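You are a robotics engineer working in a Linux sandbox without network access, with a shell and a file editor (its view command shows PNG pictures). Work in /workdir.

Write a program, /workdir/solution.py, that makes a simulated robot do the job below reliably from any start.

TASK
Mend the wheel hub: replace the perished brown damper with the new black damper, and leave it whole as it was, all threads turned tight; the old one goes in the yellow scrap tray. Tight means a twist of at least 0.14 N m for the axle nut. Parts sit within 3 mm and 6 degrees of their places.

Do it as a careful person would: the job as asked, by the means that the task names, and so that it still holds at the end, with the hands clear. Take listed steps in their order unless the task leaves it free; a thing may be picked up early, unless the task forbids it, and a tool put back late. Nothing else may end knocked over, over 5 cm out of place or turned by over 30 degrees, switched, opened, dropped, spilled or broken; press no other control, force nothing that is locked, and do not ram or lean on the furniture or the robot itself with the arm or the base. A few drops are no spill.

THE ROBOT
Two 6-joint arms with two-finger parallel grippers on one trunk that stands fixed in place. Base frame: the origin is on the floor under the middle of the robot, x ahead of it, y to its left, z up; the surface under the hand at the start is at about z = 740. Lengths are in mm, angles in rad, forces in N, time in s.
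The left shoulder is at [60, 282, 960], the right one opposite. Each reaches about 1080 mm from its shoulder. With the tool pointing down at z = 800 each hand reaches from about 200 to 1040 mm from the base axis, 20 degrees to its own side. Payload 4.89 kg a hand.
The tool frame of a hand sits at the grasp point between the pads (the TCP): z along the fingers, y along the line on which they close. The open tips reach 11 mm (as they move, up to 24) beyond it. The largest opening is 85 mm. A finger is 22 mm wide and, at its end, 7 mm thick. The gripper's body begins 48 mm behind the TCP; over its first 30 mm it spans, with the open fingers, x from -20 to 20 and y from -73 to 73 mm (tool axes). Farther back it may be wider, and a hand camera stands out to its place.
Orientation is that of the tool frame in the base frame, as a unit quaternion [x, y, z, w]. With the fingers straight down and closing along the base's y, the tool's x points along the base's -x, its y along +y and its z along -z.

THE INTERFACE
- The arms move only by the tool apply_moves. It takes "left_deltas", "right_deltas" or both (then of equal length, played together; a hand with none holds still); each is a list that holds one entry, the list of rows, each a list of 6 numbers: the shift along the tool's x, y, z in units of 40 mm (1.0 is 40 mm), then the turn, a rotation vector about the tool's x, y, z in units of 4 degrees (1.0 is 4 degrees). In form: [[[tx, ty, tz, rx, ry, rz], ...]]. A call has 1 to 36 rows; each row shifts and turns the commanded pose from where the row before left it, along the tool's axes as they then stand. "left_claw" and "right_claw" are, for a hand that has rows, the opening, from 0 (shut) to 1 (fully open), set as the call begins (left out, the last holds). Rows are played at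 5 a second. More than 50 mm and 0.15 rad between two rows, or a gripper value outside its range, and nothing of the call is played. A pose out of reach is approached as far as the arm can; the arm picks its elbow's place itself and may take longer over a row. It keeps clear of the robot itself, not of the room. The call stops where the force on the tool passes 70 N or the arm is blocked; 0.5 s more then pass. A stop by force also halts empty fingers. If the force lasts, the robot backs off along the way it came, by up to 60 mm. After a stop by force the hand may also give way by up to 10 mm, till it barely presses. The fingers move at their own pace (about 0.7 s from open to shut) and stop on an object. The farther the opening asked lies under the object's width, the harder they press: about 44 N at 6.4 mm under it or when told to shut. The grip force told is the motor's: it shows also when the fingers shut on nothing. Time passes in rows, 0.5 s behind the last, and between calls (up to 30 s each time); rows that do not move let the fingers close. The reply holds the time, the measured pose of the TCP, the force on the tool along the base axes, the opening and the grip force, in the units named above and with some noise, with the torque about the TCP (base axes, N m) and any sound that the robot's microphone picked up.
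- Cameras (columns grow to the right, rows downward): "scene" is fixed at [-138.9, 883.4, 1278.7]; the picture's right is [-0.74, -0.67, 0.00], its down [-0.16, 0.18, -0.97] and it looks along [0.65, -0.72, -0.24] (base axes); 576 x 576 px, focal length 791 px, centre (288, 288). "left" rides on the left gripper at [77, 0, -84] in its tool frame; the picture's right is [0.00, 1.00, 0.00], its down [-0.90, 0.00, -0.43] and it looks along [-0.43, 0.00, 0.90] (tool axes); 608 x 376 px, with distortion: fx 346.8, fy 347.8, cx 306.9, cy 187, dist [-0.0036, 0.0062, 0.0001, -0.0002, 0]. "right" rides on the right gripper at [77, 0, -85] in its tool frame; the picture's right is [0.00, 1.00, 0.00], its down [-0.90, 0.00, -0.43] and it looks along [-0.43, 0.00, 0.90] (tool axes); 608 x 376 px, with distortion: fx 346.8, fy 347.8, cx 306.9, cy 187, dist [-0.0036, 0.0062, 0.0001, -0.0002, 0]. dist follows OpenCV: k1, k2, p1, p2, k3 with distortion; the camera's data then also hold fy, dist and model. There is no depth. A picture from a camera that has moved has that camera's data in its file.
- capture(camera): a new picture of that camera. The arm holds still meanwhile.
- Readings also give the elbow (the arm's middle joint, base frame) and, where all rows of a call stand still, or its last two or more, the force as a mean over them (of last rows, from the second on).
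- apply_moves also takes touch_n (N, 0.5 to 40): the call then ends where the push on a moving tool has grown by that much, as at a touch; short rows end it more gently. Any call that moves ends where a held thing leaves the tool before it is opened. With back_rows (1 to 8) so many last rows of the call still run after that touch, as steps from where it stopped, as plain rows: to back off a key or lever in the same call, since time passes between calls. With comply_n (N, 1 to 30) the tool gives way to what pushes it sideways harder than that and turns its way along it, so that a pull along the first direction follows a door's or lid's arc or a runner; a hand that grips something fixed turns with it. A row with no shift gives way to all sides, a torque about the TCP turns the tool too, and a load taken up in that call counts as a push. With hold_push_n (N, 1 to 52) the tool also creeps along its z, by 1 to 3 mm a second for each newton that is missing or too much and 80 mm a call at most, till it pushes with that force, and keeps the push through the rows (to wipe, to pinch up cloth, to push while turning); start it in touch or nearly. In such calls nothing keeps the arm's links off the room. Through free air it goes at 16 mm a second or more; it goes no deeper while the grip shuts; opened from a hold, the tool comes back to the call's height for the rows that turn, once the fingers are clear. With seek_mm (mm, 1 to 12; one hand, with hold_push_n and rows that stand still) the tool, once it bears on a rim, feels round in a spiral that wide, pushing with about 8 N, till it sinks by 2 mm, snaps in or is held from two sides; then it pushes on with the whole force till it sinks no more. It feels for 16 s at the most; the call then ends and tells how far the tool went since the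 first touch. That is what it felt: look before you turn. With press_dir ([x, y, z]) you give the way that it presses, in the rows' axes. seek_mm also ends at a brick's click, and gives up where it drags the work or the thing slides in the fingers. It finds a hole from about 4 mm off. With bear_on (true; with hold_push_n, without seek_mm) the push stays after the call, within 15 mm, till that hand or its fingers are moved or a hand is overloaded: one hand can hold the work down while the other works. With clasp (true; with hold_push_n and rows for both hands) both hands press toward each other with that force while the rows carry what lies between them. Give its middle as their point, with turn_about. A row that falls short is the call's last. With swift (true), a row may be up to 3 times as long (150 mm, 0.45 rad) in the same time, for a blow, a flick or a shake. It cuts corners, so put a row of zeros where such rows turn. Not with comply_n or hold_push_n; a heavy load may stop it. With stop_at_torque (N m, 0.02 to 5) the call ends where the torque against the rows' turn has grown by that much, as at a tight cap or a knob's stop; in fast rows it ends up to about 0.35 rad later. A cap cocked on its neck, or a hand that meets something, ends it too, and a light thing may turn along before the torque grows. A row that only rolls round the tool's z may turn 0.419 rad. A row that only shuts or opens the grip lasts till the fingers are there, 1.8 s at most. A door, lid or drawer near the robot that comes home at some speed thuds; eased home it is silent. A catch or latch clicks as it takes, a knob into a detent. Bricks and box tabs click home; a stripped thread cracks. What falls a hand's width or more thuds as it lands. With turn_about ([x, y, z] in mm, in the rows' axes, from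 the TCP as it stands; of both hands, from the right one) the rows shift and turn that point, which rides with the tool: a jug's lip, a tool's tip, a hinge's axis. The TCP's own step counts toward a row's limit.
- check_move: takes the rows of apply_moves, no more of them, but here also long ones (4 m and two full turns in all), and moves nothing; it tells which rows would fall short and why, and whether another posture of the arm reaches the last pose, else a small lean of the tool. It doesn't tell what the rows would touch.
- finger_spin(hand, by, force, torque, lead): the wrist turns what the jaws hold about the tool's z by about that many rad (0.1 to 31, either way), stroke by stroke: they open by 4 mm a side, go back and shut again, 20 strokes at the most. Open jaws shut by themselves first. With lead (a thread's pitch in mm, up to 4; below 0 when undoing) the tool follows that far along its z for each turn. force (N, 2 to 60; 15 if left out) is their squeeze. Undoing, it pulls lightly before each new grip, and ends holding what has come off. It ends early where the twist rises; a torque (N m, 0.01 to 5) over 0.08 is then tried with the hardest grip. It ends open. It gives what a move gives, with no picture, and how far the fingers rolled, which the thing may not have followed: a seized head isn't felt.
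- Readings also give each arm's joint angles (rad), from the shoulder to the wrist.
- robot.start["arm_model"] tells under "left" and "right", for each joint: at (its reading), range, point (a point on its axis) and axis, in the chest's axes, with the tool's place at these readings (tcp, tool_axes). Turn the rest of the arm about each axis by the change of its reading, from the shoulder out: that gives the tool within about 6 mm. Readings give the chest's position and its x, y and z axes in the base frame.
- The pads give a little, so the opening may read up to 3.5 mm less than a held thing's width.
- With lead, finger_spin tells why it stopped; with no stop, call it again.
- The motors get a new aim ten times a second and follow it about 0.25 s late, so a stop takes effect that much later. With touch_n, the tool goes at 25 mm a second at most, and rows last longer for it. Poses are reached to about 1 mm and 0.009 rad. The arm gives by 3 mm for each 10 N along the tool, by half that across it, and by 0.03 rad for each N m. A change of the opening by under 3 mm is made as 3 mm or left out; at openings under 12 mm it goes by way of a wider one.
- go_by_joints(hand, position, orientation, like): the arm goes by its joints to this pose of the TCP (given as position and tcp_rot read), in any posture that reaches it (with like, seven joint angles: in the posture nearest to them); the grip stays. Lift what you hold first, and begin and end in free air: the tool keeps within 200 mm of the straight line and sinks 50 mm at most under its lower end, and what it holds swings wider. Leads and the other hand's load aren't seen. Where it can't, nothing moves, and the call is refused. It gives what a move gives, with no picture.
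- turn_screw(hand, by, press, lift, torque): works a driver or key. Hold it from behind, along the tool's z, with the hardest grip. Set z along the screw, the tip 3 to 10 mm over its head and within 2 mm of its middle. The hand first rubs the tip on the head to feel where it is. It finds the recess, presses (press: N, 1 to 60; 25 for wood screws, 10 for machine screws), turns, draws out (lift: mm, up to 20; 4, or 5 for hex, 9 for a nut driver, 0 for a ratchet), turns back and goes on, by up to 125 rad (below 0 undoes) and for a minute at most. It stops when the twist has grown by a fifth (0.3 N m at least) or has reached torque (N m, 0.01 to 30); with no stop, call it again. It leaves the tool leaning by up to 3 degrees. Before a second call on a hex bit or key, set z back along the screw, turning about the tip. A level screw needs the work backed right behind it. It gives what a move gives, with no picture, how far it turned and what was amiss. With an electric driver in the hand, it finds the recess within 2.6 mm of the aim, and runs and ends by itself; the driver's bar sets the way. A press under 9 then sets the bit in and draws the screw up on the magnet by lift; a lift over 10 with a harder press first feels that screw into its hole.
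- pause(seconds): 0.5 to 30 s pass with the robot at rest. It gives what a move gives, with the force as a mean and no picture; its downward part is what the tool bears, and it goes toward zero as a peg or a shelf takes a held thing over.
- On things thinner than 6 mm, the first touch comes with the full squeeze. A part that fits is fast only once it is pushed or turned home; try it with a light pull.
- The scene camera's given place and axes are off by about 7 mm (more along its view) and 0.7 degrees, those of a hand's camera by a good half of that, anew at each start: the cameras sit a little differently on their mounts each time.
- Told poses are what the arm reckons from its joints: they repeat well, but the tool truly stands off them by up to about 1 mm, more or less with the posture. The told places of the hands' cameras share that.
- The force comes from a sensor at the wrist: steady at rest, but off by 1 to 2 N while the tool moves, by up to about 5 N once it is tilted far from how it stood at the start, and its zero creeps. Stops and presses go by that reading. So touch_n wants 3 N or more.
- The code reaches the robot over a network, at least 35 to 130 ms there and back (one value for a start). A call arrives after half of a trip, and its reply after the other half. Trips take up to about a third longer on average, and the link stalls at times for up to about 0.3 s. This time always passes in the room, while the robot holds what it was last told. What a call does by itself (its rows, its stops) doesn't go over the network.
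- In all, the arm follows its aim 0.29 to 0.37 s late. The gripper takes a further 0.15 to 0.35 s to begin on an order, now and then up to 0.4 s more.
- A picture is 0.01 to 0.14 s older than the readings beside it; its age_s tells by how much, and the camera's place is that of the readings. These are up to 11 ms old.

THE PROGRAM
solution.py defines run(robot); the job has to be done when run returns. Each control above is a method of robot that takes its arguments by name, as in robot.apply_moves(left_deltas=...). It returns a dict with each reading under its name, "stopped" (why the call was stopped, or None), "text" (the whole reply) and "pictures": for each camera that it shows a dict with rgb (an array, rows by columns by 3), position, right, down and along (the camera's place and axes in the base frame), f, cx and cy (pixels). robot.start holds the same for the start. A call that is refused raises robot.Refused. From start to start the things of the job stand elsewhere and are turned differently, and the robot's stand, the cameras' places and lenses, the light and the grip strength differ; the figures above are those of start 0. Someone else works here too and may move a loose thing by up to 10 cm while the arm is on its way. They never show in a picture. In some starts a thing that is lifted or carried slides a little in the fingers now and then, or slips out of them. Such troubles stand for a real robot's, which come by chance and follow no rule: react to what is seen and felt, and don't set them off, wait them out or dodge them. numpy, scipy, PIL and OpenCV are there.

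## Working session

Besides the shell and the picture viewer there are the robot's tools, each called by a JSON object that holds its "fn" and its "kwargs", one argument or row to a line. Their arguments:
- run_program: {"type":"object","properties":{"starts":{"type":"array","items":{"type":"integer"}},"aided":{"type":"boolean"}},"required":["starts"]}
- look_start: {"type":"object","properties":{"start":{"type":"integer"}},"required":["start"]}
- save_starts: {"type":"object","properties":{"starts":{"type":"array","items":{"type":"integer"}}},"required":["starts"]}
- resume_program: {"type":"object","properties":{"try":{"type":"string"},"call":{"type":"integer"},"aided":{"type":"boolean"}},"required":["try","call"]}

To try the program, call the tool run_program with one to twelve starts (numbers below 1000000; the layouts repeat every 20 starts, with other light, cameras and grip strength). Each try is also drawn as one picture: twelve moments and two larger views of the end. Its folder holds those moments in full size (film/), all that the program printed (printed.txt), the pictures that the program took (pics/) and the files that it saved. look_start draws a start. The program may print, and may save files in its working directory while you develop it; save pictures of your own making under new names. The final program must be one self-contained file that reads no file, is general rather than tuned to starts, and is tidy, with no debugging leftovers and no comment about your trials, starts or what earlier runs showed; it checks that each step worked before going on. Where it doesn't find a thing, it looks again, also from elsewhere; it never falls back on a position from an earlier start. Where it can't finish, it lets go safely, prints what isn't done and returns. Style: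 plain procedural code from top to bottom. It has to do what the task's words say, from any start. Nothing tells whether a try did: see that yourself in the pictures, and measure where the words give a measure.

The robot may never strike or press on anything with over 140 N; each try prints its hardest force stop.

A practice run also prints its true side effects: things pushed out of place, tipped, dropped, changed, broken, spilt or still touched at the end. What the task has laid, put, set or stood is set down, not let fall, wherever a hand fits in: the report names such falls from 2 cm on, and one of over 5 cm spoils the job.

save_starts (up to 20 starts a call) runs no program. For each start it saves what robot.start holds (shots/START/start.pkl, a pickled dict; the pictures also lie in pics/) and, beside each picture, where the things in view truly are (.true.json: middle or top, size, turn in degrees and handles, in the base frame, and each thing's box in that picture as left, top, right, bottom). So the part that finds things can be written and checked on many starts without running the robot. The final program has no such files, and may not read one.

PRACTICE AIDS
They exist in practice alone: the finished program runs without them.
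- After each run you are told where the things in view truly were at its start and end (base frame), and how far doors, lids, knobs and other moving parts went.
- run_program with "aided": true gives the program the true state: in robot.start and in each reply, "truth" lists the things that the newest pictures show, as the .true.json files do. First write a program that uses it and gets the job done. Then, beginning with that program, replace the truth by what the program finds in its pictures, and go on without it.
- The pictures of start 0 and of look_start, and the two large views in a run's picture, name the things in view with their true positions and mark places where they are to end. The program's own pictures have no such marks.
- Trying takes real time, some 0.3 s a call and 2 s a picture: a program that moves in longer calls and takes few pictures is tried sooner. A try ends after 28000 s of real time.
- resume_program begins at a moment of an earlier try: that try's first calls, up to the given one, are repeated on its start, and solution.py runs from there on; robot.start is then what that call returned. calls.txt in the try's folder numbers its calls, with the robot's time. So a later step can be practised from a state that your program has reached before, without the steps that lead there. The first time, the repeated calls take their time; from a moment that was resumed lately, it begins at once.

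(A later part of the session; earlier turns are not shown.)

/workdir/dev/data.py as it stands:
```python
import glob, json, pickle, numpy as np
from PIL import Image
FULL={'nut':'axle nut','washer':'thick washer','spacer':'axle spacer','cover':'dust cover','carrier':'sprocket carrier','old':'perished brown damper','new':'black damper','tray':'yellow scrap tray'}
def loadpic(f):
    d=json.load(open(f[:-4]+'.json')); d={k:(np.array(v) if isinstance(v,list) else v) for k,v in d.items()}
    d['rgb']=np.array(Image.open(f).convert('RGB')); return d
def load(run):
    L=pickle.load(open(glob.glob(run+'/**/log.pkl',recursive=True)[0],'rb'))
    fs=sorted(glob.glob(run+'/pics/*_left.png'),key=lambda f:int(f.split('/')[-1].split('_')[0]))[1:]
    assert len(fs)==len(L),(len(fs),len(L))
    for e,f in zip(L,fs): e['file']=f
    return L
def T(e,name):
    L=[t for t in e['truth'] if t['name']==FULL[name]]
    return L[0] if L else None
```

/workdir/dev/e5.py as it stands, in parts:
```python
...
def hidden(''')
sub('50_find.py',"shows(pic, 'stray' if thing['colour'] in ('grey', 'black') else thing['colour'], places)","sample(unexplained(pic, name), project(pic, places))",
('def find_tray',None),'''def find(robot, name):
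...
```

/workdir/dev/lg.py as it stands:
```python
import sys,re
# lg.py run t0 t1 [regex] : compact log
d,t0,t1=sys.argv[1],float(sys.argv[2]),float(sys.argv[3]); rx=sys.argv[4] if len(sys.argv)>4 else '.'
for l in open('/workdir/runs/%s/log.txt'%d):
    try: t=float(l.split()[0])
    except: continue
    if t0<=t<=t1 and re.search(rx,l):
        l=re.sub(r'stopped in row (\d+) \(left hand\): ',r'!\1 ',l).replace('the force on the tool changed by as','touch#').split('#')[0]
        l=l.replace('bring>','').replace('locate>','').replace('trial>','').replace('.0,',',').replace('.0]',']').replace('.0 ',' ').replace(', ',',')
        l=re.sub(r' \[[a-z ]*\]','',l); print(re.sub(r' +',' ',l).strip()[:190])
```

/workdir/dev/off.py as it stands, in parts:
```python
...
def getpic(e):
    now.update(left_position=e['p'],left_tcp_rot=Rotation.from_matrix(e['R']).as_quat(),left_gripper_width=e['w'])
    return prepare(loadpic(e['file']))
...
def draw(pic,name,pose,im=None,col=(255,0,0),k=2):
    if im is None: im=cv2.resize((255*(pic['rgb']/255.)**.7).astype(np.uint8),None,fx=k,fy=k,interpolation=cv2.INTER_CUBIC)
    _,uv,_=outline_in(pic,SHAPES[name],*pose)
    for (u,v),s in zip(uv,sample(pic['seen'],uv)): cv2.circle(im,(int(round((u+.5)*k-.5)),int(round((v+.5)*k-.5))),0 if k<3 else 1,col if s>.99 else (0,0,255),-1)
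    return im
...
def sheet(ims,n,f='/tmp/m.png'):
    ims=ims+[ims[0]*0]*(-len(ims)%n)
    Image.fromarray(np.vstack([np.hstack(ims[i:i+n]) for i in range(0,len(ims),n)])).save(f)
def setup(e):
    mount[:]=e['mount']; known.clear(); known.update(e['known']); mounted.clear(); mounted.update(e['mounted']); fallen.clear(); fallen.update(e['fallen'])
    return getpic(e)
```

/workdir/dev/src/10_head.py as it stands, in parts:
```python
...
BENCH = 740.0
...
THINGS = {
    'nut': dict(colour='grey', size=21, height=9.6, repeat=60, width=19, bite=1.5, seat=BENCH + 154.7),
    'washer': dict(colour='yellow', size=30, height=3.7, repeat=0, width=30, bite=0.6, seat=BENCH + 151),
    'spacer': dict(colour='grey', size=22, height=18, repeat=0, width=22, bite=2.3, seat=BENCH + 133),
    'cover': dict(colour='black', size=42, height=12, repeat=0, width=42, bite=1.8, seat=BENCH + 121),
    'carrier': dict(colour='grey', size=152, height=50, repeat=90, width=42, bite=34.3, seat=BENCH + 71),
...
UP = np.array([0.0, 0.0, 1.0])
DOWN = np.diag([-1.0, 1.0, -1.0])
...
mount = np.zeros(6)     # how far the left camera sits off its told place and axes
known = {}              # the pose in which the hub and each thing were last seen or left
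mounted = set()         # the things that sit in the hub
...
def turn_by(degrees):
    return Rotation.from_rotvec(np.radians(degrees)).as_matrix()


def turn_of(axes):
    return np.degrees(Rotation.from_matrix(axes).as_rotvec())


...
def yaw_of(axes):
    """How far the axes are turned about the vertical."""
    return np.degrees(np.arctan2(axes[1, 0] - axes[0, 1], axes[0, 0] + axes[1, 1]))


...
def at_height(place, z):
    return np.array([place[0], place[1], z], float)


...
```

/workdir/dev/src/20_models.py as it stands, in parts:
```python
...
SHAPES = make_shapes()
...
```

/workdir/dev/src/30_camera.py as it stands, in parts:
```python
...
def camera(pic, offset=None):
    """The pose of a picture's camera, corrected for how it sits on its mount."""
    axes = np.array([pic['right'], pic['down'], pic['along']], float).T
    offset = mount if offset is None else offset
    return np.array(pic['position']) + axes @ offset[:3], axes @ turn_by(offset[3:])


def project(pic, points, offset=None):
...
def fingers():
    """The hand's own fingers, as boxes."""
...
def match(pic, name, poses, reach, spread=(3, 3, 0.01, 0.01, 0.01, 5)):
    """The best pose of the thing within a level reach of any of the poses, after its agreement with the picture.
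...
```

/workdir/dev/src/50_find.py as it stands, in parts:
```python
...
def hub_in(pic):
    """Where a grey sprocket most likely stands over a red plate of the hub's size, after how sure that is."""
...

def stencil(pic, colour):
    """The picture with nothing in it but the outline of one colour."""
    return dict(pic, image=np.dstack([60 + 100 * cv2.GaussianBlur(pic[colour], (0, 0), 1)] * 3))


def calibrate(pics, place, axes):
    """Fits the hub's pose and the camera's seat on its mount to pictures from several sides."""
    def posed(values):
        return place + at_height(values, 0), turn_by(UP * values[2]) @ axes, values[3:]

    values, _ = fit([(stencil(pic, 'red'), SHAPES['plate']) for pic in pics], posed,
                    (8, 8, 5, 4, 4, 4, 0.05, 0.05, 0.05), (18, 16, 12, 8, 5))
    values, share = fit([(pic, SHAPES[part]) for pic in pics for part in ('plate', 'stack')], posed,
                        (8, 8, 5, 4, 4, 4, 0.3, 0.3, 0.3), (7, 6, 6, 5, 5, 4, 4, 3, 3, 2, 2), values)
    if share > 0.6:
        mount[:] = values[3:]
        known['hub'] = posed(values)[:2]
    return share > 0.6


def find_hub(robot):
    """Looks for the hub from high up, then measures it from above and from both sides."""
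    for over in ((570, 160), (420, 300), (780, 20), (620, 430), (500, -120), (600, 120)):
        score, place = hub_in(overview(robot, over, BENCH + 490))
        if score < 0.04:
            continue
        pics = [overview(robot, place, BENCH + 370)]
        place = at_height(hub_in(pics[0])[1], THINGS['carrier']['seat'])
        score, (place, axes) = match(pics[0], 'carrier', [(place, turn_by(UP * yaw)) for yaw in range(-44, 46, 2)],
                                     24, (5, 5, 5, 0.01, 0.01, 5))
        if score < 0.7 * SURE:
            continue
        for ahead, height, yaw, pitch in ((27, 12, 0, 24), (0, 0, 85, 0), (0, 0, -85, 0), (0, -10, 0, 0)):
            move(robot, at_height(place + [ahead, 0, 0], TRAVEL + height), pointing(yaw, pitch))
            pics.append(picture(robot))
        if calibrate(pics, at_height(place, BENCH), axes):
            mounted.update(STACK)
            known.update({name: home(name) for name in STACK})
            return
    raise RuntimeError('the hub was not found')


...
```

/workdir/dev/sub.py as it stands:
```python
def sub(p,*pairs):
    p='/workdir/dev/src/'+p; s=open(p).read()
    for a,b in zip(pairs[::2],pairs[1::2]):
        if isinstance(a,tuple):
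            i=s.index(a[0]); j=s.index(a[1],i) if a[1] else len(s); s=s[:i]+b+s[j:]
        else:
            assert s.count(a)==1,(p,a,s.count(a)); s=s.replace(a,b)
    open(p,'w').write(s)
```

{"fn": "run_program", "kwargs": {
  "starts": [41,44,47,52],
  "aided": true
}}

```text
start 41: the program ran to its end; ended at 244 s after 130 calls; force stops 0; side effects: hub nut is still touched; picture: runs/017_start41/film.png
truly, at the start (base frame, mm): black damper middle [309.0, 96.0, 753.0], turned 145.0 degrees; sprocket carrier middle [487.0, 205.0, 836.0], turned -90.0 degrees; dust cover middle [487.0, 205.0, 867.0], turned -90.0 degrees; axle spacer middle [487.0, 205.0, 882.0], turned -90.0 degrees; thick washer middle [487.0, 205.0, 893.0], turned -90.0 degrees; axle nut middle [487.0, 205.0, 900.0], turned -90.0 degrees; hub scrap top [515.0, 25.0, 744.0], turned -176.0 degrees; leaflet middle [722.0, 276.0, 873.0], turned -89.0 degrees; yellow scrap tray middle [515.0, 25.0, 757.0], turned -176.0 degrees; ribbed board middle [347.0, 405.0, 748.0], turned -90.0 degrees
truly, at the end (base frame, mm): black damper middle [309.0, 96.0, 753.0], turned 145.0 degrees; sprocket carrier middle [487.0, 205.0, 836.0], turned -90.0 degrees; dust cover middle [487.0, 205.0, 867.0], turned -90.0 degrees; axle spacer middle [487.0, 205.0, 882.0], turned -90.0 degrees; thick washer middle [487.0, 205.0, 893.0], turned -90.0 degrees; axle nut middle [487.0, 205.0, 907.0], turned 98.0 degrees; hub scrap top [515.0, 25.0, 744.0], turned -176.0 degrees; yellow scrap tray middle [515.0, 25.0, 757.0], turned -176.0 degrees; leaflet middle [722.0, 276.0, 873.0], turned -89.0 degrees; ribbed board middle [347.0, 405.0, 748.0], turned -90.0 degrees; green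 roller middle [437.0, -370.0, 758.0], turned -90.0 degrees
Traceback (most recent call last):
  File "solution.py", line 1290, in run
    try: _run(_R(robot))
         ~~~~^^^^^^^^^^^
  File "solution.py", line 1231, in run
    bring(robot,name,'bench'); trial(name,'bench',{'carrier':0,'washer':1}.get(name,2))
    ~~~~~^^^^^^^^^^^^^^^^^^^^
  File "solution.py", line 1164, in bring
    unscrew(robot)
    ~~~~~~~^^^^^^^
  File "solution.py", line 1082, in unscrew
    raise RuntimeError('the nut does not come off')
RuntimeError: the nut does not come off

t 244.1 23 search new damper; 28 search tray

start 44: the program ran to its end; ended at 1254 s after 771 calls; force stops 0; side effects: hub damper on the floor; picture: runs/017_start44/film.png
truly, at the start (base frame, mm): black damper middle [544.0, -48.0, 753.0], turned -31.0 degrees; black damper middle [649.0, 105.0, 815.0], turned -180.0 degrees; sprocket carrier middle [687.0, 105.0, 836.0], turned -90.0 degrees; dust cover middle [687.0, 105.0, 867.0], turned -90.0 degrees; axle spacer middle [687.0, 105.0, 882.0], turned -90.0 degrees; thick washer middle [687.0, 105.0, 893.0], turned -90.0 degrees; axle nut middle [687.0, 105.0, 900.0], turned -90.0 degrees; perished brown damper middle [687.0, 67.0, 815.0], turned -90.0 degrees; hub scrap top [727.0, -145.0, 744.0], turned -90.0 degrees; ribbed board middle [547.0, 305.0, 748.0], turned -90.0 degrees; yellow scrap tray middle [727.0, -145.0, 757.0], turned -90.0 degrees; green roller middle [572.0, -400.0, 758.0], turned -90.0 degrees; green roller middle [637.0, -400.0, 758.0], turned -90.0 degrees
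truly, at the end (base frame, mm): black damper middle [725.0, 105.0, 815.0], turned 0.0 degrees; black damper middle [687.0, 143.0, 815.0], turned 90.0 degrees; black damper middle [649.0, 105.0, 815.0], turned -180.0 degrees; sprocket carrier middle [678.0, 422.0, 765.0], turned -90.0 degrees; dust cover middle [487.0, 177.0, 746.0], turned 11.0 degrees; axle spacer middle [517.0, 133.0, 749.0], turned 107.0 degrees; thick washer middle [712.0, 311.0, 742.0], turned -90.0 degrees; axle nut middle [662.0, 212.0, 750.0], turned -180.0 degrees; perished brown damper middle [730.0, -147.0, 756.0], turned -133.0 degrees; hub scrap top [728.0, -145.0, 744.0], turned -91.0 degrees; yellow scrap tray middle [728.0, -145.0, 757.0], turned -91.0 degrees; green roller middle [572.0, -400.0, 758.0], turned -90.0 degrees; green roller middle [637.0, -400.0, 758.0], turned -90.0 degrees; green roller middle [702.0, -400.0, 758.0], turned -90.0 degrees; roller board middle [637.0, -435.0, 746.0], turned -90.0 degrees; green roller middle [572.0, -470.0, 758.0], turned -90.0 degrees
159 nut #17 z739.0 y-128 t156 > 47s t180 | 218 #28 T[662.0, 212.0] z735.0 y-180 t90 FAIL the nut was not found | 439 was #90 z740.0 y-89 t0 > 10s t0 | 486 spa #101 z737.0 y95 t90 > 63s t0 | 564 spa #112 z740.0 y-43 t90 > 135s t180 | 749 cov #133 z731.0 y-2 t90 > 68s t0 | 841 cov #144 z739.0 y36 t173 > 187s t0 | 1085 old #169 z739.0 y137 t71 > 37s t90 | 1140 #179 T[150.0, 797.0] z0.0 y-59 t180 FAIL the new damper was not found | t 1253.9

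start 47: the program ran to its end; ended at 1277 s after 753 calls; force stops 1, the hardest at 70 N; side effects: none; picture: runs/017_start47/film.png
truly, at the start (base frame, mm): black damper middle [449.0, -12.0, 753.0], turned -59.0 degrees; sprocket carrier middle [637.0, 155.0, 836.0], turned -90.0 degrees; dust cover middle [637.0, 155.0, 867.0], turned -90.0 degrees; axle spacer middle [637.0, 155.0, 882.0], turned -90.0 degrees; thick washer middle [637.0, 155.0, 893.0], turned -90.0 degrees; axle nut middle [637.0, 155.0, 900.0], turned -90.0 degrees; hub scrap top [677.0, -95.0, 744.0], turned -90.0 degrees; ribbed board middle [497.0, 355.0, 748.0], turned -90.0 degrees; leaflet middle [857.0, 259.0, 873.0], turned -83.0 degrees
truly, at the end (base frame, mm): black damper middle [439.0, 218.0, 753.0], turned -90.0 degrees; black damper middle [675.0, 155.0, 815.0], turned 0.0 degrees; black damper middle [637.0, 193.0, 815.0], turned 90.0 degrees; black damper middle [599.0, 155.0, 815.0], turned -180.0 degrees; sprocket carrier middle [627.0, 473.0, 765.0], turned -90.0 degrees; dust cover middle [663.0, 335.0, 746.0], turned -168.0 degrees; axle spacer middle [468.0, 174.0, 749.0], turned 60.0 degrees; thick washer middle [661.0, -5.0, 742.0], turned -124.0 degrees; axle nut middle [554.0, 259.0, 750.0], turned -152.0 degrees; perished brown damper middle [685.0, -95.0, 756.0], turned -156.0 degrees; hub scrap top [677.0, -97.0, 744.0], turned -89.0 degrees; ribbed board middle [497.0, 354.0, 748.0], turned -90.0 degrees; yellow scrap tray middle [677.0, -97.0, 757.0], turned -89.0 degrees; leaflet middle [857.0, 259.0, 873.0], turned -83.0 degrees; green roller middle [522.0, -420.0, 758.0], turned -90.0 degrees
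173 #17 T[554.0, 259.0] z735.0 y-152 t90 FAIL the nut was not found | 484 spa #95 z740.0 y-8 t0 > 50s t0 | 557 spa #106 z736.0 y17 t90 > 154s t0 | 760 cov #127 z738.0 y-1 t90 > 71s t0 | 846 cov #138 z740.0 y-168 t0 > 10s t0 | 913 old #150 z740.0 y88 t90 > 51s t90 | 997 new #160 z740.0 y13 t90 > 70s t0 | 1092 new #171 z740.0 y-90 t180 > 184s t0 | t 1276.5

start 52: the program ran to its end; ended at 1291 s after 792 calls; force stops 0; side effects: hub damper old on the floor; hub damper old was dropped, not set down; picture: runs/017_start52/film.png
truly, at the start (base frame, mm): black damper middle [365.0, 121.0, 753.0], turned -37.0 degrees; sprocket carrier middle [537.0, 305.0, 836.0], turned -90.0 degrees; dust cover middle [537.0, 305.0, 867.0], turned -90.0 degrees; axle spacer middle [537.0, 305.0, 882.0], turned -90.0 degrees; thick washer middle [537.0, 305.0, 893.0], turned -90.0 degrees; axle nut middle [537.0, 305.0, 900.0], turned -90.0 degrees; hub scrap top [514.0, 95.0, 744.0], turned -87.0 degrees; ribbed board middle [397.0, 505.0, 748.0], turned -90.0 degrees; yellow scrap tray middle [514.0, 95.0, 757.0], turned -87.0 degrees; green roller middle [487.0, -200.0, 758.0], turned -90.0 degrees; green roller middle [422.0, -200.0, 758.0], turned -90.0 degrees; green roller middle [552.0, -200.0, 758.0], turned -90.0 degrees
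truly, at the end (base frame, mm): black damper middle [367.0, 281.0, 753.0], turned -90.0 degrees; black damper middle [575.0, 305.0, 815.0], turned 0.0 degrees; black damper middle [537.0, 343.0, 815.0], turned 90.0 degrees; black damper middle [499.0, 305.0, 815.0], turned -180.0 degrees; sprocket carrier middle [543.0, 620.0, 765.0], turned -90.0 degrees; dust cover middle [367.0, 348.0, 746.0], turned 45.0 degrees; hub scrap top [516.0, 94.0, 744.0], turned -88.0 degrees; yellow scrap tray middle [516.0, 94.0, 757.0], turned -88.0 degrees; ribbed board middle [395.0, 506.0, 748.0], turned -91.0 degrees; leaflet middle [768.0, 375.0, 873.0], turned -92.0 degrees; white slide middle [402.0, -585.0, 757.0], turned 0.0 degrees; white slide middle [402.0, -635.0, 757.0], turned 0.0 degrees
160 nut #17 z738.0 y133 t154 > 196s T- | 382 nut #38 z740.0 y-179 t0 > 20s t0 | 435 was #51 z740.0 y-83 t0 > 9s t0 | 480 spa #62 z737.0 y-38 t90 > 121s t180 | 616 spa #79 z740.0 y10 t180 > 13s t180 | 678 cov #90 z739.0 y70 t7 > 24s t7 | 731 cov #99 z738.0 y131 t169 > 89s t0 | 870 #117 T- FAIL the old damper was not found | 1107 new #163 z740.0 y43 t180 > 184s t0 | t 1291.0
```

```bash
cd /workdir; python3 dev/lg.py 017_start41 38 150 'unscrew|take' | cut -c1-175 | grep -v 'grip_nut>\(roll\|aim\)' | head -60
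```

```text
39.8 take>hover>travel>move p[485.1 202.4 960.4] y-0 w31.6 g0 F[-0.1,0.1,-0.3] Mz-0.01 T[487,205] z895 y-90 t0
40.9 take>move p[483.9 203.1 937.7] y-0 w31.6 g0 F[0.1,0.4,-0.2] Mz0.01 T[487,205] z895 y-90 t0
42.4 take>aim>move p[484.2 202.3 919.9] y-0 w31.6 g0 F[0.2,0.1,0.5] Mz0.01 T[487,205] z895 y-90 t0
42.4 PIC 12 take nut
44.1 take>grip p[484.2 204.9 920.3] y-0 w18.8 g34 F[-0.1,7.2,1.4] Mz0.03 T[487,205] z895 y-90 t0
46.4 unscrew>roll p[484.3 204.6 920.3] y7 w18.8 g34 F[0.1,7.9,0.9] Mz-0.06 T[487,205] z895 y-83 t0
48.4 unscrew>grip_nut>grip p[484.3 204.6 920.3] y7 w30 g0 F[0.1,0,0.2] Mz-0.01 T[487,205] z895 y-83 t0
53.1 unscrew>grip_nut>grip p[483.3 204.5 920.4] y-172 w19.2 g34 F[-1,4.1,0.4] Mz-0.01 T[487,205] z895 y-83 t0
56.7 unscrew>roll p[484.9 207.2 921.3] y128 w19.2 g34 F[1.7,15,2.7] Mz0.03 T[487,205] z896 y-142 t0
58.4 unscrew>grip_nut>grip p[484.9 207.3 921.3] y128 w30 g0 F[-0.1,-0.2,0] Mz-0.01 T[487,205] z896 y-142 t0
64.2 unscrew>grip_nut>grip p[483.9 204.5 921.3] y-173 w18.8 g34 F[-1.1,6.2,0.6] Mz-0.01 T[487,205] z896 y-143 t0
67.8 unscrew>roll p[485.1 206.5 922.2] y128 w18.8 g34 F[2.2,12.9,1.9] Mz-0.01 T[487,205] z897 y157 t0
69.5 unscrew>grip_nut>grip p[485.1 206.7 922.2] y128 w30 g0 F[0.2,-0.5,-0.2] Mz0.00 T[487,205] z897 y157 t0
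77.3 unscrew>grip_nut>grip p[484.4 204.4 922.7] y-173 w18.8 g34 F[-0.3,8.6,1.2] Mz0.03 T[487,205] z897 y157 t0
80.8 unscrew>roll p[485.6 206.6 923.6] y127 w19.2 g33 F[2.4,14.6,3.1] Mz0.00 T[487,205] z898 y97 t0
82.5 unscrew>grip_nut>grip p[485.6 206.7 923.7] y127 w30 g0 F[0.1,0,0.2] Mz-0.01 T[487,205] z898 y97 t0
90.2 unscrew>grip_nut>grip p[484.4 204.6 923.9] y-173 w18.8 g34 F[0.7,3.7,0.1] Mz0.00 T[487,205] z898 y97 t0
93.7 unscrew>roll p[485.3 206.8 924.5] y128 w19.2 g33 F[3.2,10.6,2.3] Mz0.00 T[487,205] z899 y37 t0
95.5 unscrew>grip_nut>grip p[485.3 206.9 924.5] y128 w30 g0 F[0.3,-0.6,-0.5] Mz0.00 T[487,205] z899 y38 t0
101.5 unscrew>grip_nut>grip p[483.9 204.5 925.1] y-172 w18.8 g34 F[-0.8,3.9,0.6] Mz0.01 T[487,205] z899 y38 t0
105 unscrew>roll p[485.1 206.9 926. ] y128 w19.2 g34 F[1.2,12.5,2.6] Mz-0.01 T[487,205] z900 y-23 t0
106.8 unscrew>grip_nut>grip p[485.1 207.1 926. ] y128 w30 g0 F[0.1,-0.5,-0.2] Mz0.00 T[487,205] z900 y-22 t0
112.7 unscrew>grip_nut>grip p[484. 204.5 926.5] y-173 w18.8 g34 F[-1,6.3,0.6] Mz0.00 T[487,205] z900 y-23 t0
116.2 unscrew>roll p[485.2 206.7 927.5] y128 w19.2 g34 F[1.7,13.7,5.4] Mz-0.01 T[487,205] z901 y-83 t0
117.9 unscrew>grip_nut>grip p[485.2 206.8 927.5] y128 w30 g0 F[0.2,-0.2,-0.2] Mz-0.01 T[487,205] z901 y-83 t0
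123.7 unscrew>grip_nut>grip p[484.3 204.5 927.2] y-173 w18.8 g35 F[-0.2,6,-0.2] Mz0.01 T[487,205] z901 y-83 t0
127.5 unscrew>roll p[485.4 206.5 928. ] y128 w19.2 g34 F[5.2,11.7,2.3] Mz0.00 T[487,205] z902 y-143 t0
128.7 unscrew>pulls_free>shift p[485.4 206.5 928. ] y128 w19.2 g34 F[0.7,0.5,-0.4] Mz0.01 T[487,205] z902 y-143 t0 !3 touch
130 unscrew>grip_nut>grip p[485.4 206.5 928. ] y128 w30 g0 F[0.3,-0.6,-0.3] Mz-0.02 T[487,205] z902 y-143 t0
135.8 unscrew>grip_nut>grip p[483.8 204.3 928.3] y-172 w18.8 g33 F[-1.9,6.6,0.6] Mz0.00 T[487,205] z902 y-143 t0
139.3 unscrew>roll p[485. 206.7 928.5] y128 w18.8 g34 F[1,12.9,0.1] Mz0.04 T[487,205] z902 y157 t1
140.8 unscrew>pulls_free>shift p[484.9 206.4 931.5] y128 w18.8 g34 F[-0.4,1.3,-0.6] Mz0.00 T[487,204] z905 y157 t1 !3 touch
142.2 unscrew>grip_nut>grip p[484.9 206.5 931.5] y128 w30 g0 F[-0.6,-0.3,-0.9] Mz-0.01 T[487,205] z902 y157 t0
```

```bash
cd /workdir; python3 dev/lg.py 017_start41 0 250 'calibrate|pulls_free|hub_in| match' | cut -c1-175; grep -h calibrate runs/01[2-7]_*/log.txt | cut -c1-130 | tail -32;  for d in runs/01[2-7]_*; do grep -m1 -o 'take>grip.*' $d/log.txt | cut -c1-110; done
```

```text
5.9 hub_in 0.271 [480.3 201.4 740. ] (0.0s)
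8.6 hub_in 0.227 [486.2 198.2 740. ] (0.0s)
8.6 match carrier 0.52 [483.4 200. 811.7] y-0.6 t0 T[487,205] z811 y-90 t0 (0.4s)
22.9 calibrate True [484.24259086 202.48910035 740. ] [-1.16 -2.02 0.04 -0.4 0.57 -0.12] (0.4s)
42.4 match nut 0.72 [483.8 202.3 894.7] y29.9 t0 T[487,205] z895 y-90 t0 (0.0s)
128.7 unscrew>pulls_free>shift p[485.4 206.5 928. ] y128 w19.2 g34 F[0.7,0.5,-0.4] Mz0.01 T[487,205] z902 y-143 t0 !3 touch
140.8 unscrew>pulls_free>shift p[484.9 206.4 931.5] y128 w18.8 g34 F[-0.4,1.3,-0.6] Mz0.00 T[487,204] z905 y157 t1 !3 touch
155 unscrew>pulls_free>shift p[484.7 205.6 933.3] y128 w19.2 g34 F[3.6,9.6,-4.5] Mz0.02 T[487,204] z907 y97 t0
168.7 unscrew>pulls_free>shift p[487.2 203.2 929.9] y128 w19.2 g34 F[0.8,-0.1,0.1] Mz0.00 T[487,205] z903 y97 t0 !3 touch
180.6 unscrew>pulls_free>shift p[485. 206.2 932. ] y128 w18.8 g34 F[2.2,10.2,-4.3] Mz0.02 T[487,204] z905 y38 t1
193.8 unscrew>pulls_free>shift p[485. 206. 932.2] y128 w18.8 g34 F[2.8,4.9,-0.4] Mz0.03 T[487,204] z905 y-22 t1 !3 touch
208.3 unscrew>pulls_free>shift p[485. 206. 931.7] y128 w18.8 g33 F[1.3,4.2,-0.8] Mz0.01 T[487,204] z905 y-82 t0 !3 touch
220.9 unscrew>pulls_free>shift p[484.6 206.2 931.1] y128 w18.8 g34 F[0.4,1.7,-0.5] Mz0.00 T[487,204] z905 y-142 t0 !3 touch
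233.2 unscrew>pulls_free>shift p[485. 205.9 932.8] y128 w18.8 g34 F[1.2,1.5,-0.3] Mz-0.01 T[487,204] z906 y158 t1 !3 touch
  22.3    calibrate True [485.97468909 306.92323298 740.        ] [ 5.06  6.35 -4.85 -0.18 -0.49  0.22] (0.3s)
  22.1    calibrate True [488.22870539 304.7583898  740.        ] [ 2.87  1.11 -6.06 -0.21  0.02 -0.08] (0.4s)
  20.6    calibrate True [687.25458204 106.29045929 740.        ] [ 6.16 -3.83 -1.98 -0.08  0.25  0.38] (0.3s)
  19.3    calibrate True [738.10910727  55.30292448 740.        ] [-1.46 -1.27  6.47 -0.24  0.53  0.19] (0.3s)
  21.0    calibrate True [487.10169291 204.43583651 740.        ] [-1.07 -1.99  6.04 -0.16 -0.01  0.36] (0.3s)
  23.2    calibrate True [435.68788199 304.91806525 740.        ] [ 0.04  0.07 -9.74 -0.2   0.01 -0.08] (0.3s)
  21.4    calibrate True [534.86074738 255.44923615 740.        ] [ 2.74 -4.03  5.95 -0.05 -0.19 -0.01] (0.3s)
  20.4    calibrate True [686.0629999  104.63722997 740.        ] [ 1.66  1.1   3.63  0.39 -0.3   0.02] (0.3s)
  19.9    calibrate True [635.63596685  54.86440484 740.        ] [ 1.97  1.28  1.08 -0.04  0.36 -0.44] (0.3s)
  21.5    calibrate True [638.16798533 155.5401895  740.        ] [-3.56 -1.75  7.08 -0.03  0.02  0.39] (0.3s)
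  22.0    calibrate True [436.70535768 204.68245847 740.        ] [ 0.33  4.3   3.79 -0.07  0.33  0.18] (0.3s)
  19.0    calibrate True [787.60605309   5.93061491 740.        ] [-4.67 -0.3   9.69 -0.14  0.28 -0.01] (0.3s)
  19.1    calibrate True [788.528069   104.88846915 740.        ] [ 1.5   0.29  1.47  0.06 -0.15  0.27] (0.3s)
  23.3    calibrate True [537.43555965 306.0971748  740.        ] [ 1.62 -0.27  0.83  0.13  0.42 -0.28] (0.3s)
  23.7    calibrate True [435.63257436 255.58887634 740.        ] [-1.33  0.22 -5.53 -0.1   0.25  0.3 ] (0.3s)
  21.0    calibrate True [484.45913753 202.85883521 740.        ] [-0.77 -1.87  0.07 -0.38  0.54 -0.16] (0.3s)
  20.1    calibrate True [687.09719287 104.79047755 740.        ] [2.76 0.52 0.05 0.08 0.09 0.28] (0.3s)
  20.5    calibrate True [637.61437958 155.50875805 740.        ] [-1.31  0.32 -9.95 -0.1   0.22  0.06] (0.3s)
  21.1    calibrate True [536.8422112  306.24019633 740.        ] [ 0.71 -0.95 -0.21 -0.02 -0.35 -0.46] (0.3s)
  20.9    calibrate True [484.66626882 202.98455786 740.        ] [-0.48 -1.47  0.16 -0.34  0.5  -0.  ] (0.3s)
  20.0    calibrate True [687.03130515 104.56085127 740.        ] [ 2.14  0.55  0.17  0.07  0.23 -0.32] (0.3s)
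  20.5    calibrate True [637.72352971 155.45678033 740.        ] [-0.52  0.56 -9.87 -0.07  0.01  0.37] (0.3s)
  21.1    calibrate True [536.83672753 306.4033515  740.        ] [ 0.82 -0.98 -0.22 -0.01 -0.36 -0.42] (0.3s)
  20.5    calibrate True [586.78330553 205.68604768 740.        ] [ 4.9   3.18  2.82  0.2  -0.33  0.54] (0.4s)
  18.6    calibrate True [788.30244683 105.71983359 740.        ] [ 0.1  -4.17  4.89  0.44 -0.05 -0.17] (0.3s)
  22.9    calibrate True [484.24259086 202.48910035 740.        ] [-1.16 -2.02  0.04 -0.4   0.57 -0.12] (0.4s)
  20.3    calibrate True [686.91590815 104.42538917 740.        ] [ 2.17  0.37  0.39  0.08  0.19 -0.2 ] (0.4s)
  20.7    calibrate True [637.7254688  155.38811726 740.        ] [-0.63  0.47 -9.91 -0.1   0.04  0.26] (0.4s)
  21.3    calibrate True [536.79390148 306.29422816 740.        ] [ 0.99 -1.11 -0.27 -0.05 -0.44 -0.18] (0.4s)
take>grip [nut] p[486.  305.9 921.2] y-1 w19.2 g35 F[0.4, -3.9, 0.1] Mz0.06 T[487.0, 305.0] z895.0 y-90 t0 
take>grip [nut] p[488.4 305.  920.5] y0 w18.9 g40 F[0.3, 0.9, 0.7] Mz0.02 T[487.0, 305.0] z895.0 y-90 t0 
take>grip [nut] p[687.8 105.4 920.5] y-0 w19.2 g25 F[0.4, -3.1, 0.1] Mz0.01 T[687.0, 105.0] z895.0 y-90 t0 
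take>grip [nut] p[737.6  55.3 920.6] y0 w19.2 g21 F[-0.4, -1.1, 0.0] Mz-0.02 T[737.0, 55.0] z895.0 y-90 t0 
take>grip [nut] p[486.7 205.3 920.4] y-1 w19.1 g39 F[0.4, 2.9, 0.4] Mz0.03 T[487.0, 205.0] z895.0 y-90 t0 
take>grip [nut] p[435.6 304.7 919.9] y1 w19.2 g36 F[0.2, -1.0, 1.0] Mz-0.01 T[437.0, 305.0] z895.0 y-90 t0 
take>grip [nut] p[535.5 255.2 920.2] y-1 w19.2 g27 F[1.0, -3.9, 0.1] Mz0.02 T[537.0, 255.0] z895.0 y-90 t0 
take>grip [nut] p[686.  105.1 920.7] y0 w18.7 g41 F[0.4, 0.9, 0.3] Mz0.02 T[687.0, 105.0] z895.0 y-90 t0 
take>grip [nut] p[635.8  55.1 920.4] y0 w19.1 g30 F[0.5, 0.8, 0.3] Mz0.01 T[637.0, 55.0] z895.0 y-90 t0 
take>grip [nut] p[638.2 154.8 920.1] y-0 w19.2 g40 F[-0.3, -2.5, 0.2] Mz-0.01 T[637.0, 155.0] z895.0 y-90 t0 
take>grip [nut] p[436.6 205.2 920.4] y0 w18.6 g32 F[-0.1, 0.7, 0.6] Mz0.00 T[437.0, 205.0] z895.0 y-90 t0 
take>grip [nut] p[788.    4.9 920.3] y0 w18.7 g43 F[0.6, -3.2, 0.1] Mz0.00 T[787.0, 5.0] z895.0 y-90 t0 
take>grip [nut] p[788.3 105.2 920.4] y-0 w18.9 g24 F[-0.4, -0.2, 0.3] Mz0.00 T[787.0, 105.0] z895.0 y-90 t0 
take>grip [nut] p[537.9 305.1 920.7] y1 w19.2 g43 F[0.4, -4.5, 0.3] Mz0.01 T[537.0, 305.0] z895.0 y-90 t0 
take>grip [nut] p[435.7 255.4 920.2] y-0 w18.6 g36 F[-0.2, -1.4, 0.3] Mz0.00 T[437.0, 255.0] z895.0 y-90 t0 
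take>grip [nut] p[484.  204.9 921. ] y-0 w18.8 g34 F[0.0, 3.5, 0.4] Mz0.02 T[487.0, 205.0] z895.0 y-90 t0 
take>grip [nut] p[687.1 105.4 920.5] y-0 w19.2 g21 F[-1.0, 2.5, 0.4] Mz0.00 T[687.0, 105.0] z895.0 y-90 t0 
take>grip [nut] p[637.9 155.  921.2] y-0 w18.9 g30 F[-0.1, -2.2, 0.2] Mz-0.01 T[637.0, 155.0] z895.0 y-90 t0 
take>grip [nut] p[536.6 305.  920.7] y-0 w19.3 g21 F[0.2, -3.8, 0.5] Mz0.01 T[537.0, 305.0] z895.0 y-90 t0 
take>grip [nut] p[484.2 204.9 920.3] y-0 w18.8 g34 F[-0.1, 7.2, 1.4] Mz0.03 T[487.0, 205.0] z895.0 y-90 t0 
take>grip [nut] p[686.9 105.4 919.6] y-0 w19.2 g22 F[-1.2, 2.2, 0.8] Mz0.04 T[687.0, 105.0] z895.0 y-90 t0 
take>grip [nut] p[637.2 154.8 920.4] y-0 w18.9 g30 F[0.1, -2.8, 0.3] Mz-0.01 T[637.0, 155.0] z895.0 y-90 t0 
take>grip [nut] p[537.2 305.1 920.3] y-0 w19.3 g20 F[0.2, -2.9, 0.2] Mz0.02 T[537.0, 305.0] z895.0 y-90 t0 
```

```bash
cd /workdir/dev; cat > t_c41.py <<'E'
exec(open('/workdir/dev/off.py').read())
L=load('/workdir/runs/'+sys.argv[1]); e=L[12]; ims=[]
for i in (1,2,3,4,5,12):
    setup(e); pic=getpic(L[i]); im=draw(pic,'plate',known['hub'],k=1); im=draw(pic,'stack',known['hub'],im,k=1)
    if i==12:
        for b in fingers(): cv2.polylines(im,[cv2.convexHull(project(pic,b).round().astype(np.int32))],True,(0,255,255))
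    ims.append(im); print(i,L[i]['p'],turn_of(L[i]['R']@DOWN),pic.get('age_s'),pic['f'],pic['fy'],pic['cx'],pic['cy'],pic['dist'])
sheet(ims,2)
E
python3 t_c41.py 017_start41
```

```text
1 [ 510.2  201.6 1110.7] [ 0.   14.93 -0.11] 0.047 346.8 347.8 306.9 187.0 [-0.    0.01  0.   -0.    0.  ]
2 [510.  199.2 971. ] [-0.12 24.24  0.12] 0.018 346.8 347.8 306.9 187.0 [-0.    0.01  0.   -0.    0.  ]
3 [483.4 200.4 960.4] [-0.13 -0.13 85.06] 0.049 346.8 347.8 306.9 187.0 [-0.    0.01  0.   -0.    0.  ]
4 [483.5 200.1 960.4] [  0.13   0.13 -85.06] 0.047 346.8 347.8 306.9 187.0 [-0.    0.01  0.   -0.    0.  ]
5 [483.2 200.2 950. ] [0.   0.34 0.11] 0.024 346.8 347.8 306.9 187.0 [-0.    0.01  0.   -0.    0.  ]
12 [484.2 202.3 919.9] [ 0.   -0.11 -0.23] 0.045 346.8 347.8 306.9 187.0 [-0.    0.01  0.   -0.    0.  ]
```

View /tmp/m.png

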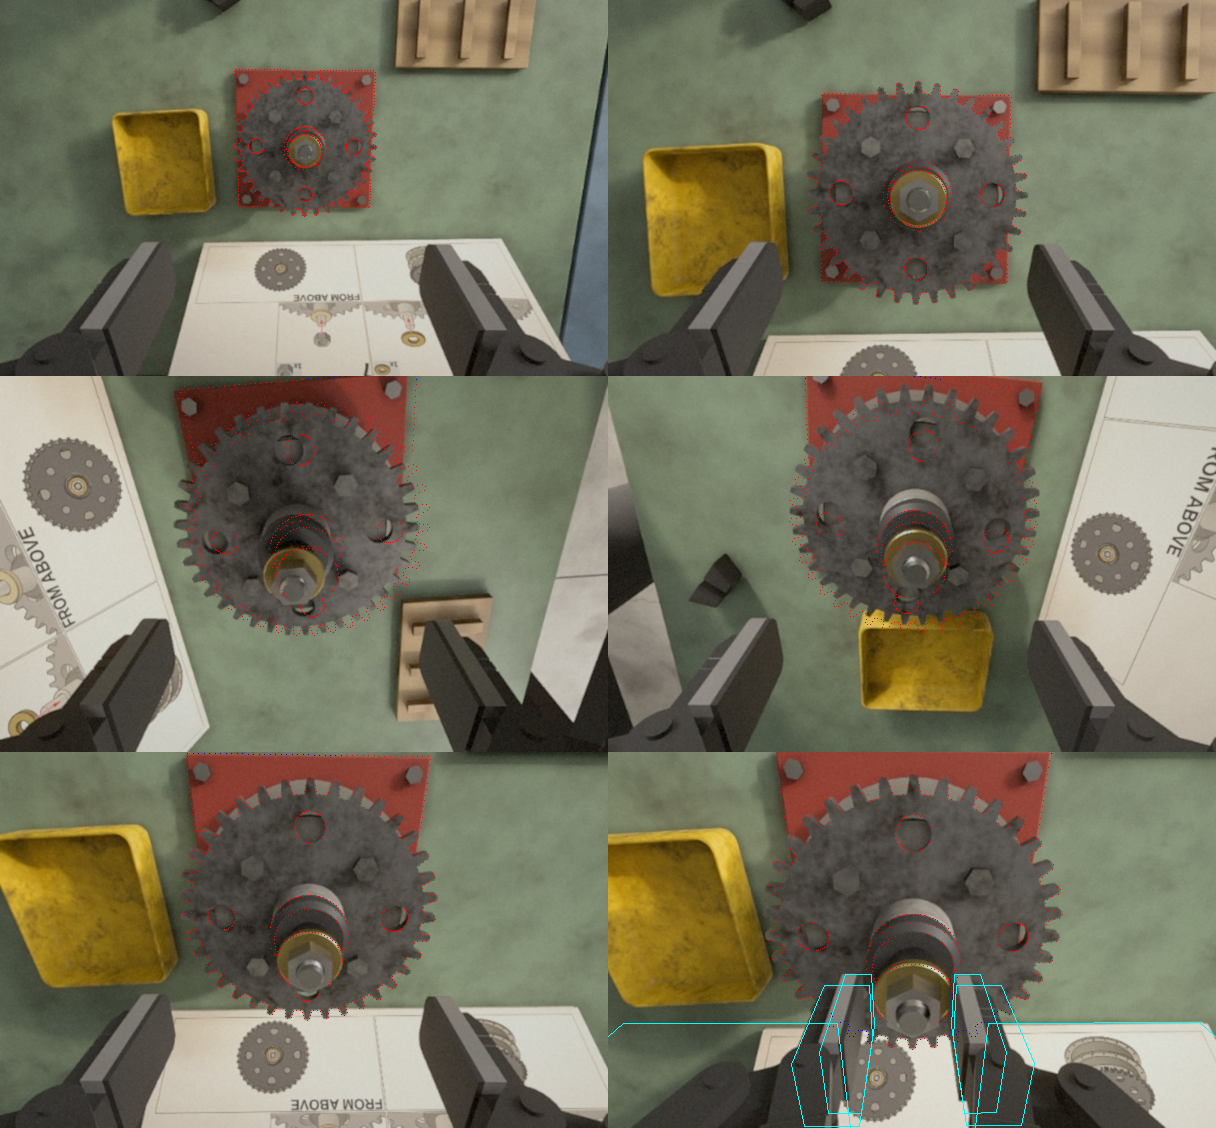

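```bash
cd /workdir/dev; cat > e7.py <<'E'
from sub import sub
sub('50_find.py', ('def stencil', 'def find_hub'), '''def calibrate(pics, place, axes):
    """Fits the hub's pose and the camera's seat on its mount to pictures from several sides; tells whether all agree."""
    def posed(values):
        return at_height(place[:2] + values[:2], BENCH), turn_by(UP * values[2]) @ axes, values[3:]

    poses = [(place + UP * height, axes) for height in range(-15, 16, 5)]
    gaps = [match(pic, 'carrier', poses, 24, (5, 5, 5, 0.01, 0.01, 2))[1][0] - place for pic in pics]
    slopes = [np.c_[np.diag([1, 1, 0]), -camera(pic)[1], np.zeros((3, 3))] for pic in pics]
    values = np.linalg.lstsq(np.vstack(slopes), np.concatenate(gaps), rcond=None)[0]
    views = [[(pic, SHAPES['plate']), (pic, SHAPES['stack'])] for pic in pics]
    spread = (8, 8, 5, 4, 4, 4, 0.3, 0.3, 0.3)
    values, _ = fit(sum(views, []), posed, spread, (6, 5, 5, 4, 4, 3, 3, 2, 2), values)
    if min(fit(view, posed, spread, (2,), values)[1] for view in views) < 0.55:
        return False
    mount[:] = values[3:]
    known['hub'] = posed(values)[:2]
    return True


''', "calibrate(pics, at_height(place, BENCH), axes)", "calibrate(pics, place, axes)")
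E
python3 e7.py; cat > t_cal.py <<'E'
exec(open('/workdir/dev/off.py').read())
from multiprocessing import Pool
_fit=fit; S=[]
def fit(views,posed,spread,reaches,start=None):
    r=_fit(views,posed,spread,reaches,start)
    if reaches==(2,): S.append(r[1])
    return r
def job(d):
    try: L=load(d)
    except Exception as e: return d+' '+str(e)
    L=[e for e in L if e['tag'].startswith('find_hub')]; t=T(L[-1],'carrier'); known.clear(); mounted.clear(); mount[:]=0; S.clear(); t0=time.time()
    pics=[getpic(e) for e in L[-5:]]
    place = at_height(hub_in(pics[0])[1], THINGS['carrier']['seat'])
    score, (place, axes) = match(pics[0], 'carrier', [(place, turn_by(UP * yaw)) for yaw in range(-44, 46, 2)], 24, (5, 5, 5, 0.01, 0.01, 5))
    ok=calibrate(pics,place,axes); 
    return '%s n%d %.2f %s err%s y%.1f mount%s sh%s %.1fs'%(d[-11:],len(L),score,ok,known['hub'][0][:2]-t['centre'][:2] if ok else '',yaw_of(known['hub'][1]) if ok else 0,mount.round(1),np.array(S),time.time()-t0)
if __name__=='__main__':
    cv2.setNumThreads(1)
    print('\n'.join(Pool(2).map(job,sorted(glob.glob('/workdir/runs/%s_*'%sys.argv[1])))))
E
python3 t_cal.py '01[2367]'
```

```text
012_start11 n6 0.52 True err[-1.02  1.92] y-0.4 mount[ 5.1  6.3 -4.8 -0.2 -0.5  0.2] sh[0.85 0.7  0.84 0.78 0.82] 3.8s
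012_start17 n6 0.56 True err[ 1.23 -0.24] y0.1 mount[ 2.9  1.1 -6.1 -0.2  0.  -0.1] sh[0.86 0.88 0.88 0.87 0.83] 3.9s
/012_start4 n6 0.53 True err[0.25 1.29] y-0.3 mount[ 6.2 -3.8 -2.  -0.1  0.2  0.4] sh[0.85 0.87 0.87 0.84 0.82] 4.0s
013_start20 n6 0.45 True err[1.11 0.31] y0.1 mount[-1.4 -1.1  6.5 -0.2  0.5  0.2] sh[0.8  0.81 0.81 0.78 0.77] 3.3s
013_start21 n6 0.52 True err[ 0.1  -0.56] y-0.4 mount[-1.1 -2.   6.  -0.2 -0.   0.4] sh[0.86 0.86 0.87 0.84 0.81] 3.9s
013_start22 n6 0.54 True err[-1.31 -0.08] y0.4 mount[ 0.   0.1 -9.7 -0.2  0.  -0.1] sh[0.87 0.9  0.88 0.87 0.85] 3.7s
013_start23 n6 0.49 True err[-2.14  0.45] y-0.4 mount[ 2.7 -4.   5.9 -0.1 -0.2 -0. ] sh[0.83 0.87 0.86 0.81 0.81] 4.1s
013_start25 n6 0.51 True err[-0.94 -0.36] y-0.4 mount[ 1.7  1.1  3.6  0.4 -0.3  0. ] sh[0.87 0.86 0.84 0.8  0.77] 3.5s
013_start26 n6 0.49 True err[-1.36 -0.14] y0.2 mount[ 2.   1.3  1.1 -0.   0.4 -0.4] sh[0.84 0.87 0.84 0.82 0.81] 2.9s
013_start27 n6 0.54 True err[1.17 0.54] y-0.5 mount[-3.6 -1.7  7.1 -0.   0.   0.4] sh[0.88 0.89 0.86 0.84 0.81] 3.8s
013_start28 n6 0.53 True err[-0.29 -0.32] y0.1 mount[ 0.3  4.3  3.8 -0.1  0.3  0.2] sh[0.85 0.88 0.85 0.83 0.79] 3.9s
013_start29 n6 0.36 False err y0.0 mount[0. 0. 0. 0. 0. 0.] sh[0.65 0.62 0.44 0.45 0.41] 3.5s
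013_start30 n6 0.41 True err[ 1.53 -0.11] y-0.1 mount[ 1.5  0.3  1.5  0.1 -0.2  0.3] sh[0.86 0.86 0.89 0.84 0.82] 2.7s
013_start32 n6 0.55 True err[0.44 1.1 ] y0.4 mount[ 1.6 -0.3  0.8  0.1  0.4 -0.3] sh[0.87 0.88 0.9  0.85 0.83] 3.6s
013_start33 n6 0.55 True err[-1.37  0.59] y-0.1 mount[-1.3  0.2 -5.5 -0.1  0.2  0.3] sh[0.89 0.88 0.87 0.84 0.82] 3.9s
016_start41 n6 0.53 True err[0.69 0.88] y-0.3 mount[ 2.1  1.3  0.9 -0.4  0.6 -0.2] sh[0.88 0.88 0.85 0.82 0.79] 3.8s
016_start44 n6 0.54 True err[ 0.03 -0.44] y0.1 mount[ 2.1  0.6  0.2  0.1  0.2 -0.3] sh[0.85 0.85 0.86 0.85 0.82] 3.6s
016_start47 n6 0.51 True err[0.72 0.46] y-0.2 mount[-0.5  0.6 -9.9 -0.1  0.   0.4] sh[0.84 0.83 0.84 0.83 0.79] 3.3s
016_start52 n6 0.49 True err[-0.16  1.4 ] y-0.1 mount[ 0.8 -1.  -0.2 -0.  -0.4 -0.4] sh[0.82 0.85 0.85 0.83 0.8 ] 3.3s
016_start55 n6 0.51 True err[-0.22  0.69] y-0.6 mount[ 4.9  3.2  2.8  0.2 -0.3  0.5] sh[0.83 0.81 0.83 0.81 0.76] 3.4s
016_start58 n6 0.37 True err[1.28 0.73] y0.2 mount[ 0.1 -4.   4.9  0.5 -0.1 -0.2] sh[0.77 0.79 0.79 0.8  0.75] 3.6s
017_start41 n6 0.52 True err[0.71 0.88] y-0.1 mount[ 1.9  1.1  0.9 -0.4  0.6 -0.4] sh[0.88 0.86 0.85 0.83 0.79] 3.3s
017_start44 n6 0.54 True err[-0.08 -0.57] y-0.1 mount[ 2.2  0.4  0.4  0.1  0.2 -0.2] sh[0.85 0.86 0.85 0.83 0.82] 3.2s
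017_start47 n6 0.51 True err[0.73 0.39] y-0.1 mount[-0.6  0.5 -9.9 -0.1  0.   0.3] sh[0.84 0.83 0.84 0.84 0.8 ] 3.4s
017_start52 n6 0.51 True err[-0.21  1.29] y-0.4 mount[ 1.  -1.1 -0.3 -0.1 -0.4 -0.2] sh[0.84 0.86 0.84 0.84 0.77] 1.9s
```

```bash
cd /workdir/dev; cat > t_c29.py <<'E'
exec(open('/workdir/dev/off.py').read())
for d in ('013_start29','016_start58','013_start30'):
    L=load('/workdir/runs/'+d); L=[e for e in L if e['tag'].startswith('find_hub')]
    pics=[getpic(e) for e in L[-5:]]; ims=[]
    p0 = at_height(hub_in(pics[0])[1], THINGS['carrier']['seat']); print(p0,T(L[-1],'carrier')['centre'],[e['p'].round().tolist() for e in L[-5:]])
    for pic in pics:
        s, (place, axes) = match(pic, 'carrier', [(p0, turn_by(UP * yaw)) for yaw in range(-44, 46, 2)], 24, (5, 5, 5, 0.01, 0.01, 5))
        print(round(s,2),place,round(yaw_of(axes),1)); ims.append(draw(pic,'carrier',(place,axes),k=1))
    if '29' in d: sheet(ims[:4],2)
E
python3 t_c29.py
```

```text
[793.7   7.2 811. ] [787.0, 5.0, 836.0] [[725.0, 70.0, 1123.0], [730.0, 68.0, 1112.0], [784.0, 9.0, 960.0], [784.0, 9.0, 960.0], [784.0, 10.0, 950.0]]
0.36 [784.32   9.14 822.03] -0.2
0.37 [784.45   9.26 822.43] -0.1
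0.44 [784.33   2.53 817.32] -0.0
0.43 [790.78   9.29 816.53] -0.1
0.27 [783.23   9.69 814.03] -0.1
[802.8 103.3 811. ] [787.0, 105.0, 836.0] [[750.0, 135.0, 1127.0], [757.0, 132.0, 1106.0], [794.0, 106.0, 961.0], [794.0, 106.0, 960.0], [794.0, 106.0, 950.0]]
0.37 [793.73 106.11 818.95] 0.0
0.38 [793.91 106.16 818.34] -0.1
0.47 [788.4  108.82 818.06] 0.0
0.45 [788.94 102.3  817.46] -0.0
0.18 [814.59 105.12 809.36] -5.8
[794.1 103.1 811. ] [787.0, 105.0, 836.0] [[749.0, 131.0, 1127.0], [759.0, 126.0, 1096.0], [789.0, 104.0, 960.0], [788.0, 105.0, 960.0], [788.0, 105.0, 950.0]]
0.41 [788.07 104.59 813.2 ] 0.2
0.42 [788.17 104.69 813.33] 0.2
0.52 [789.4  104.04 812.49] 0.2
0.48 [787.42 105.56 812.32] 0.2
0.48 [787.91 103.79 812.42] 0.2
```

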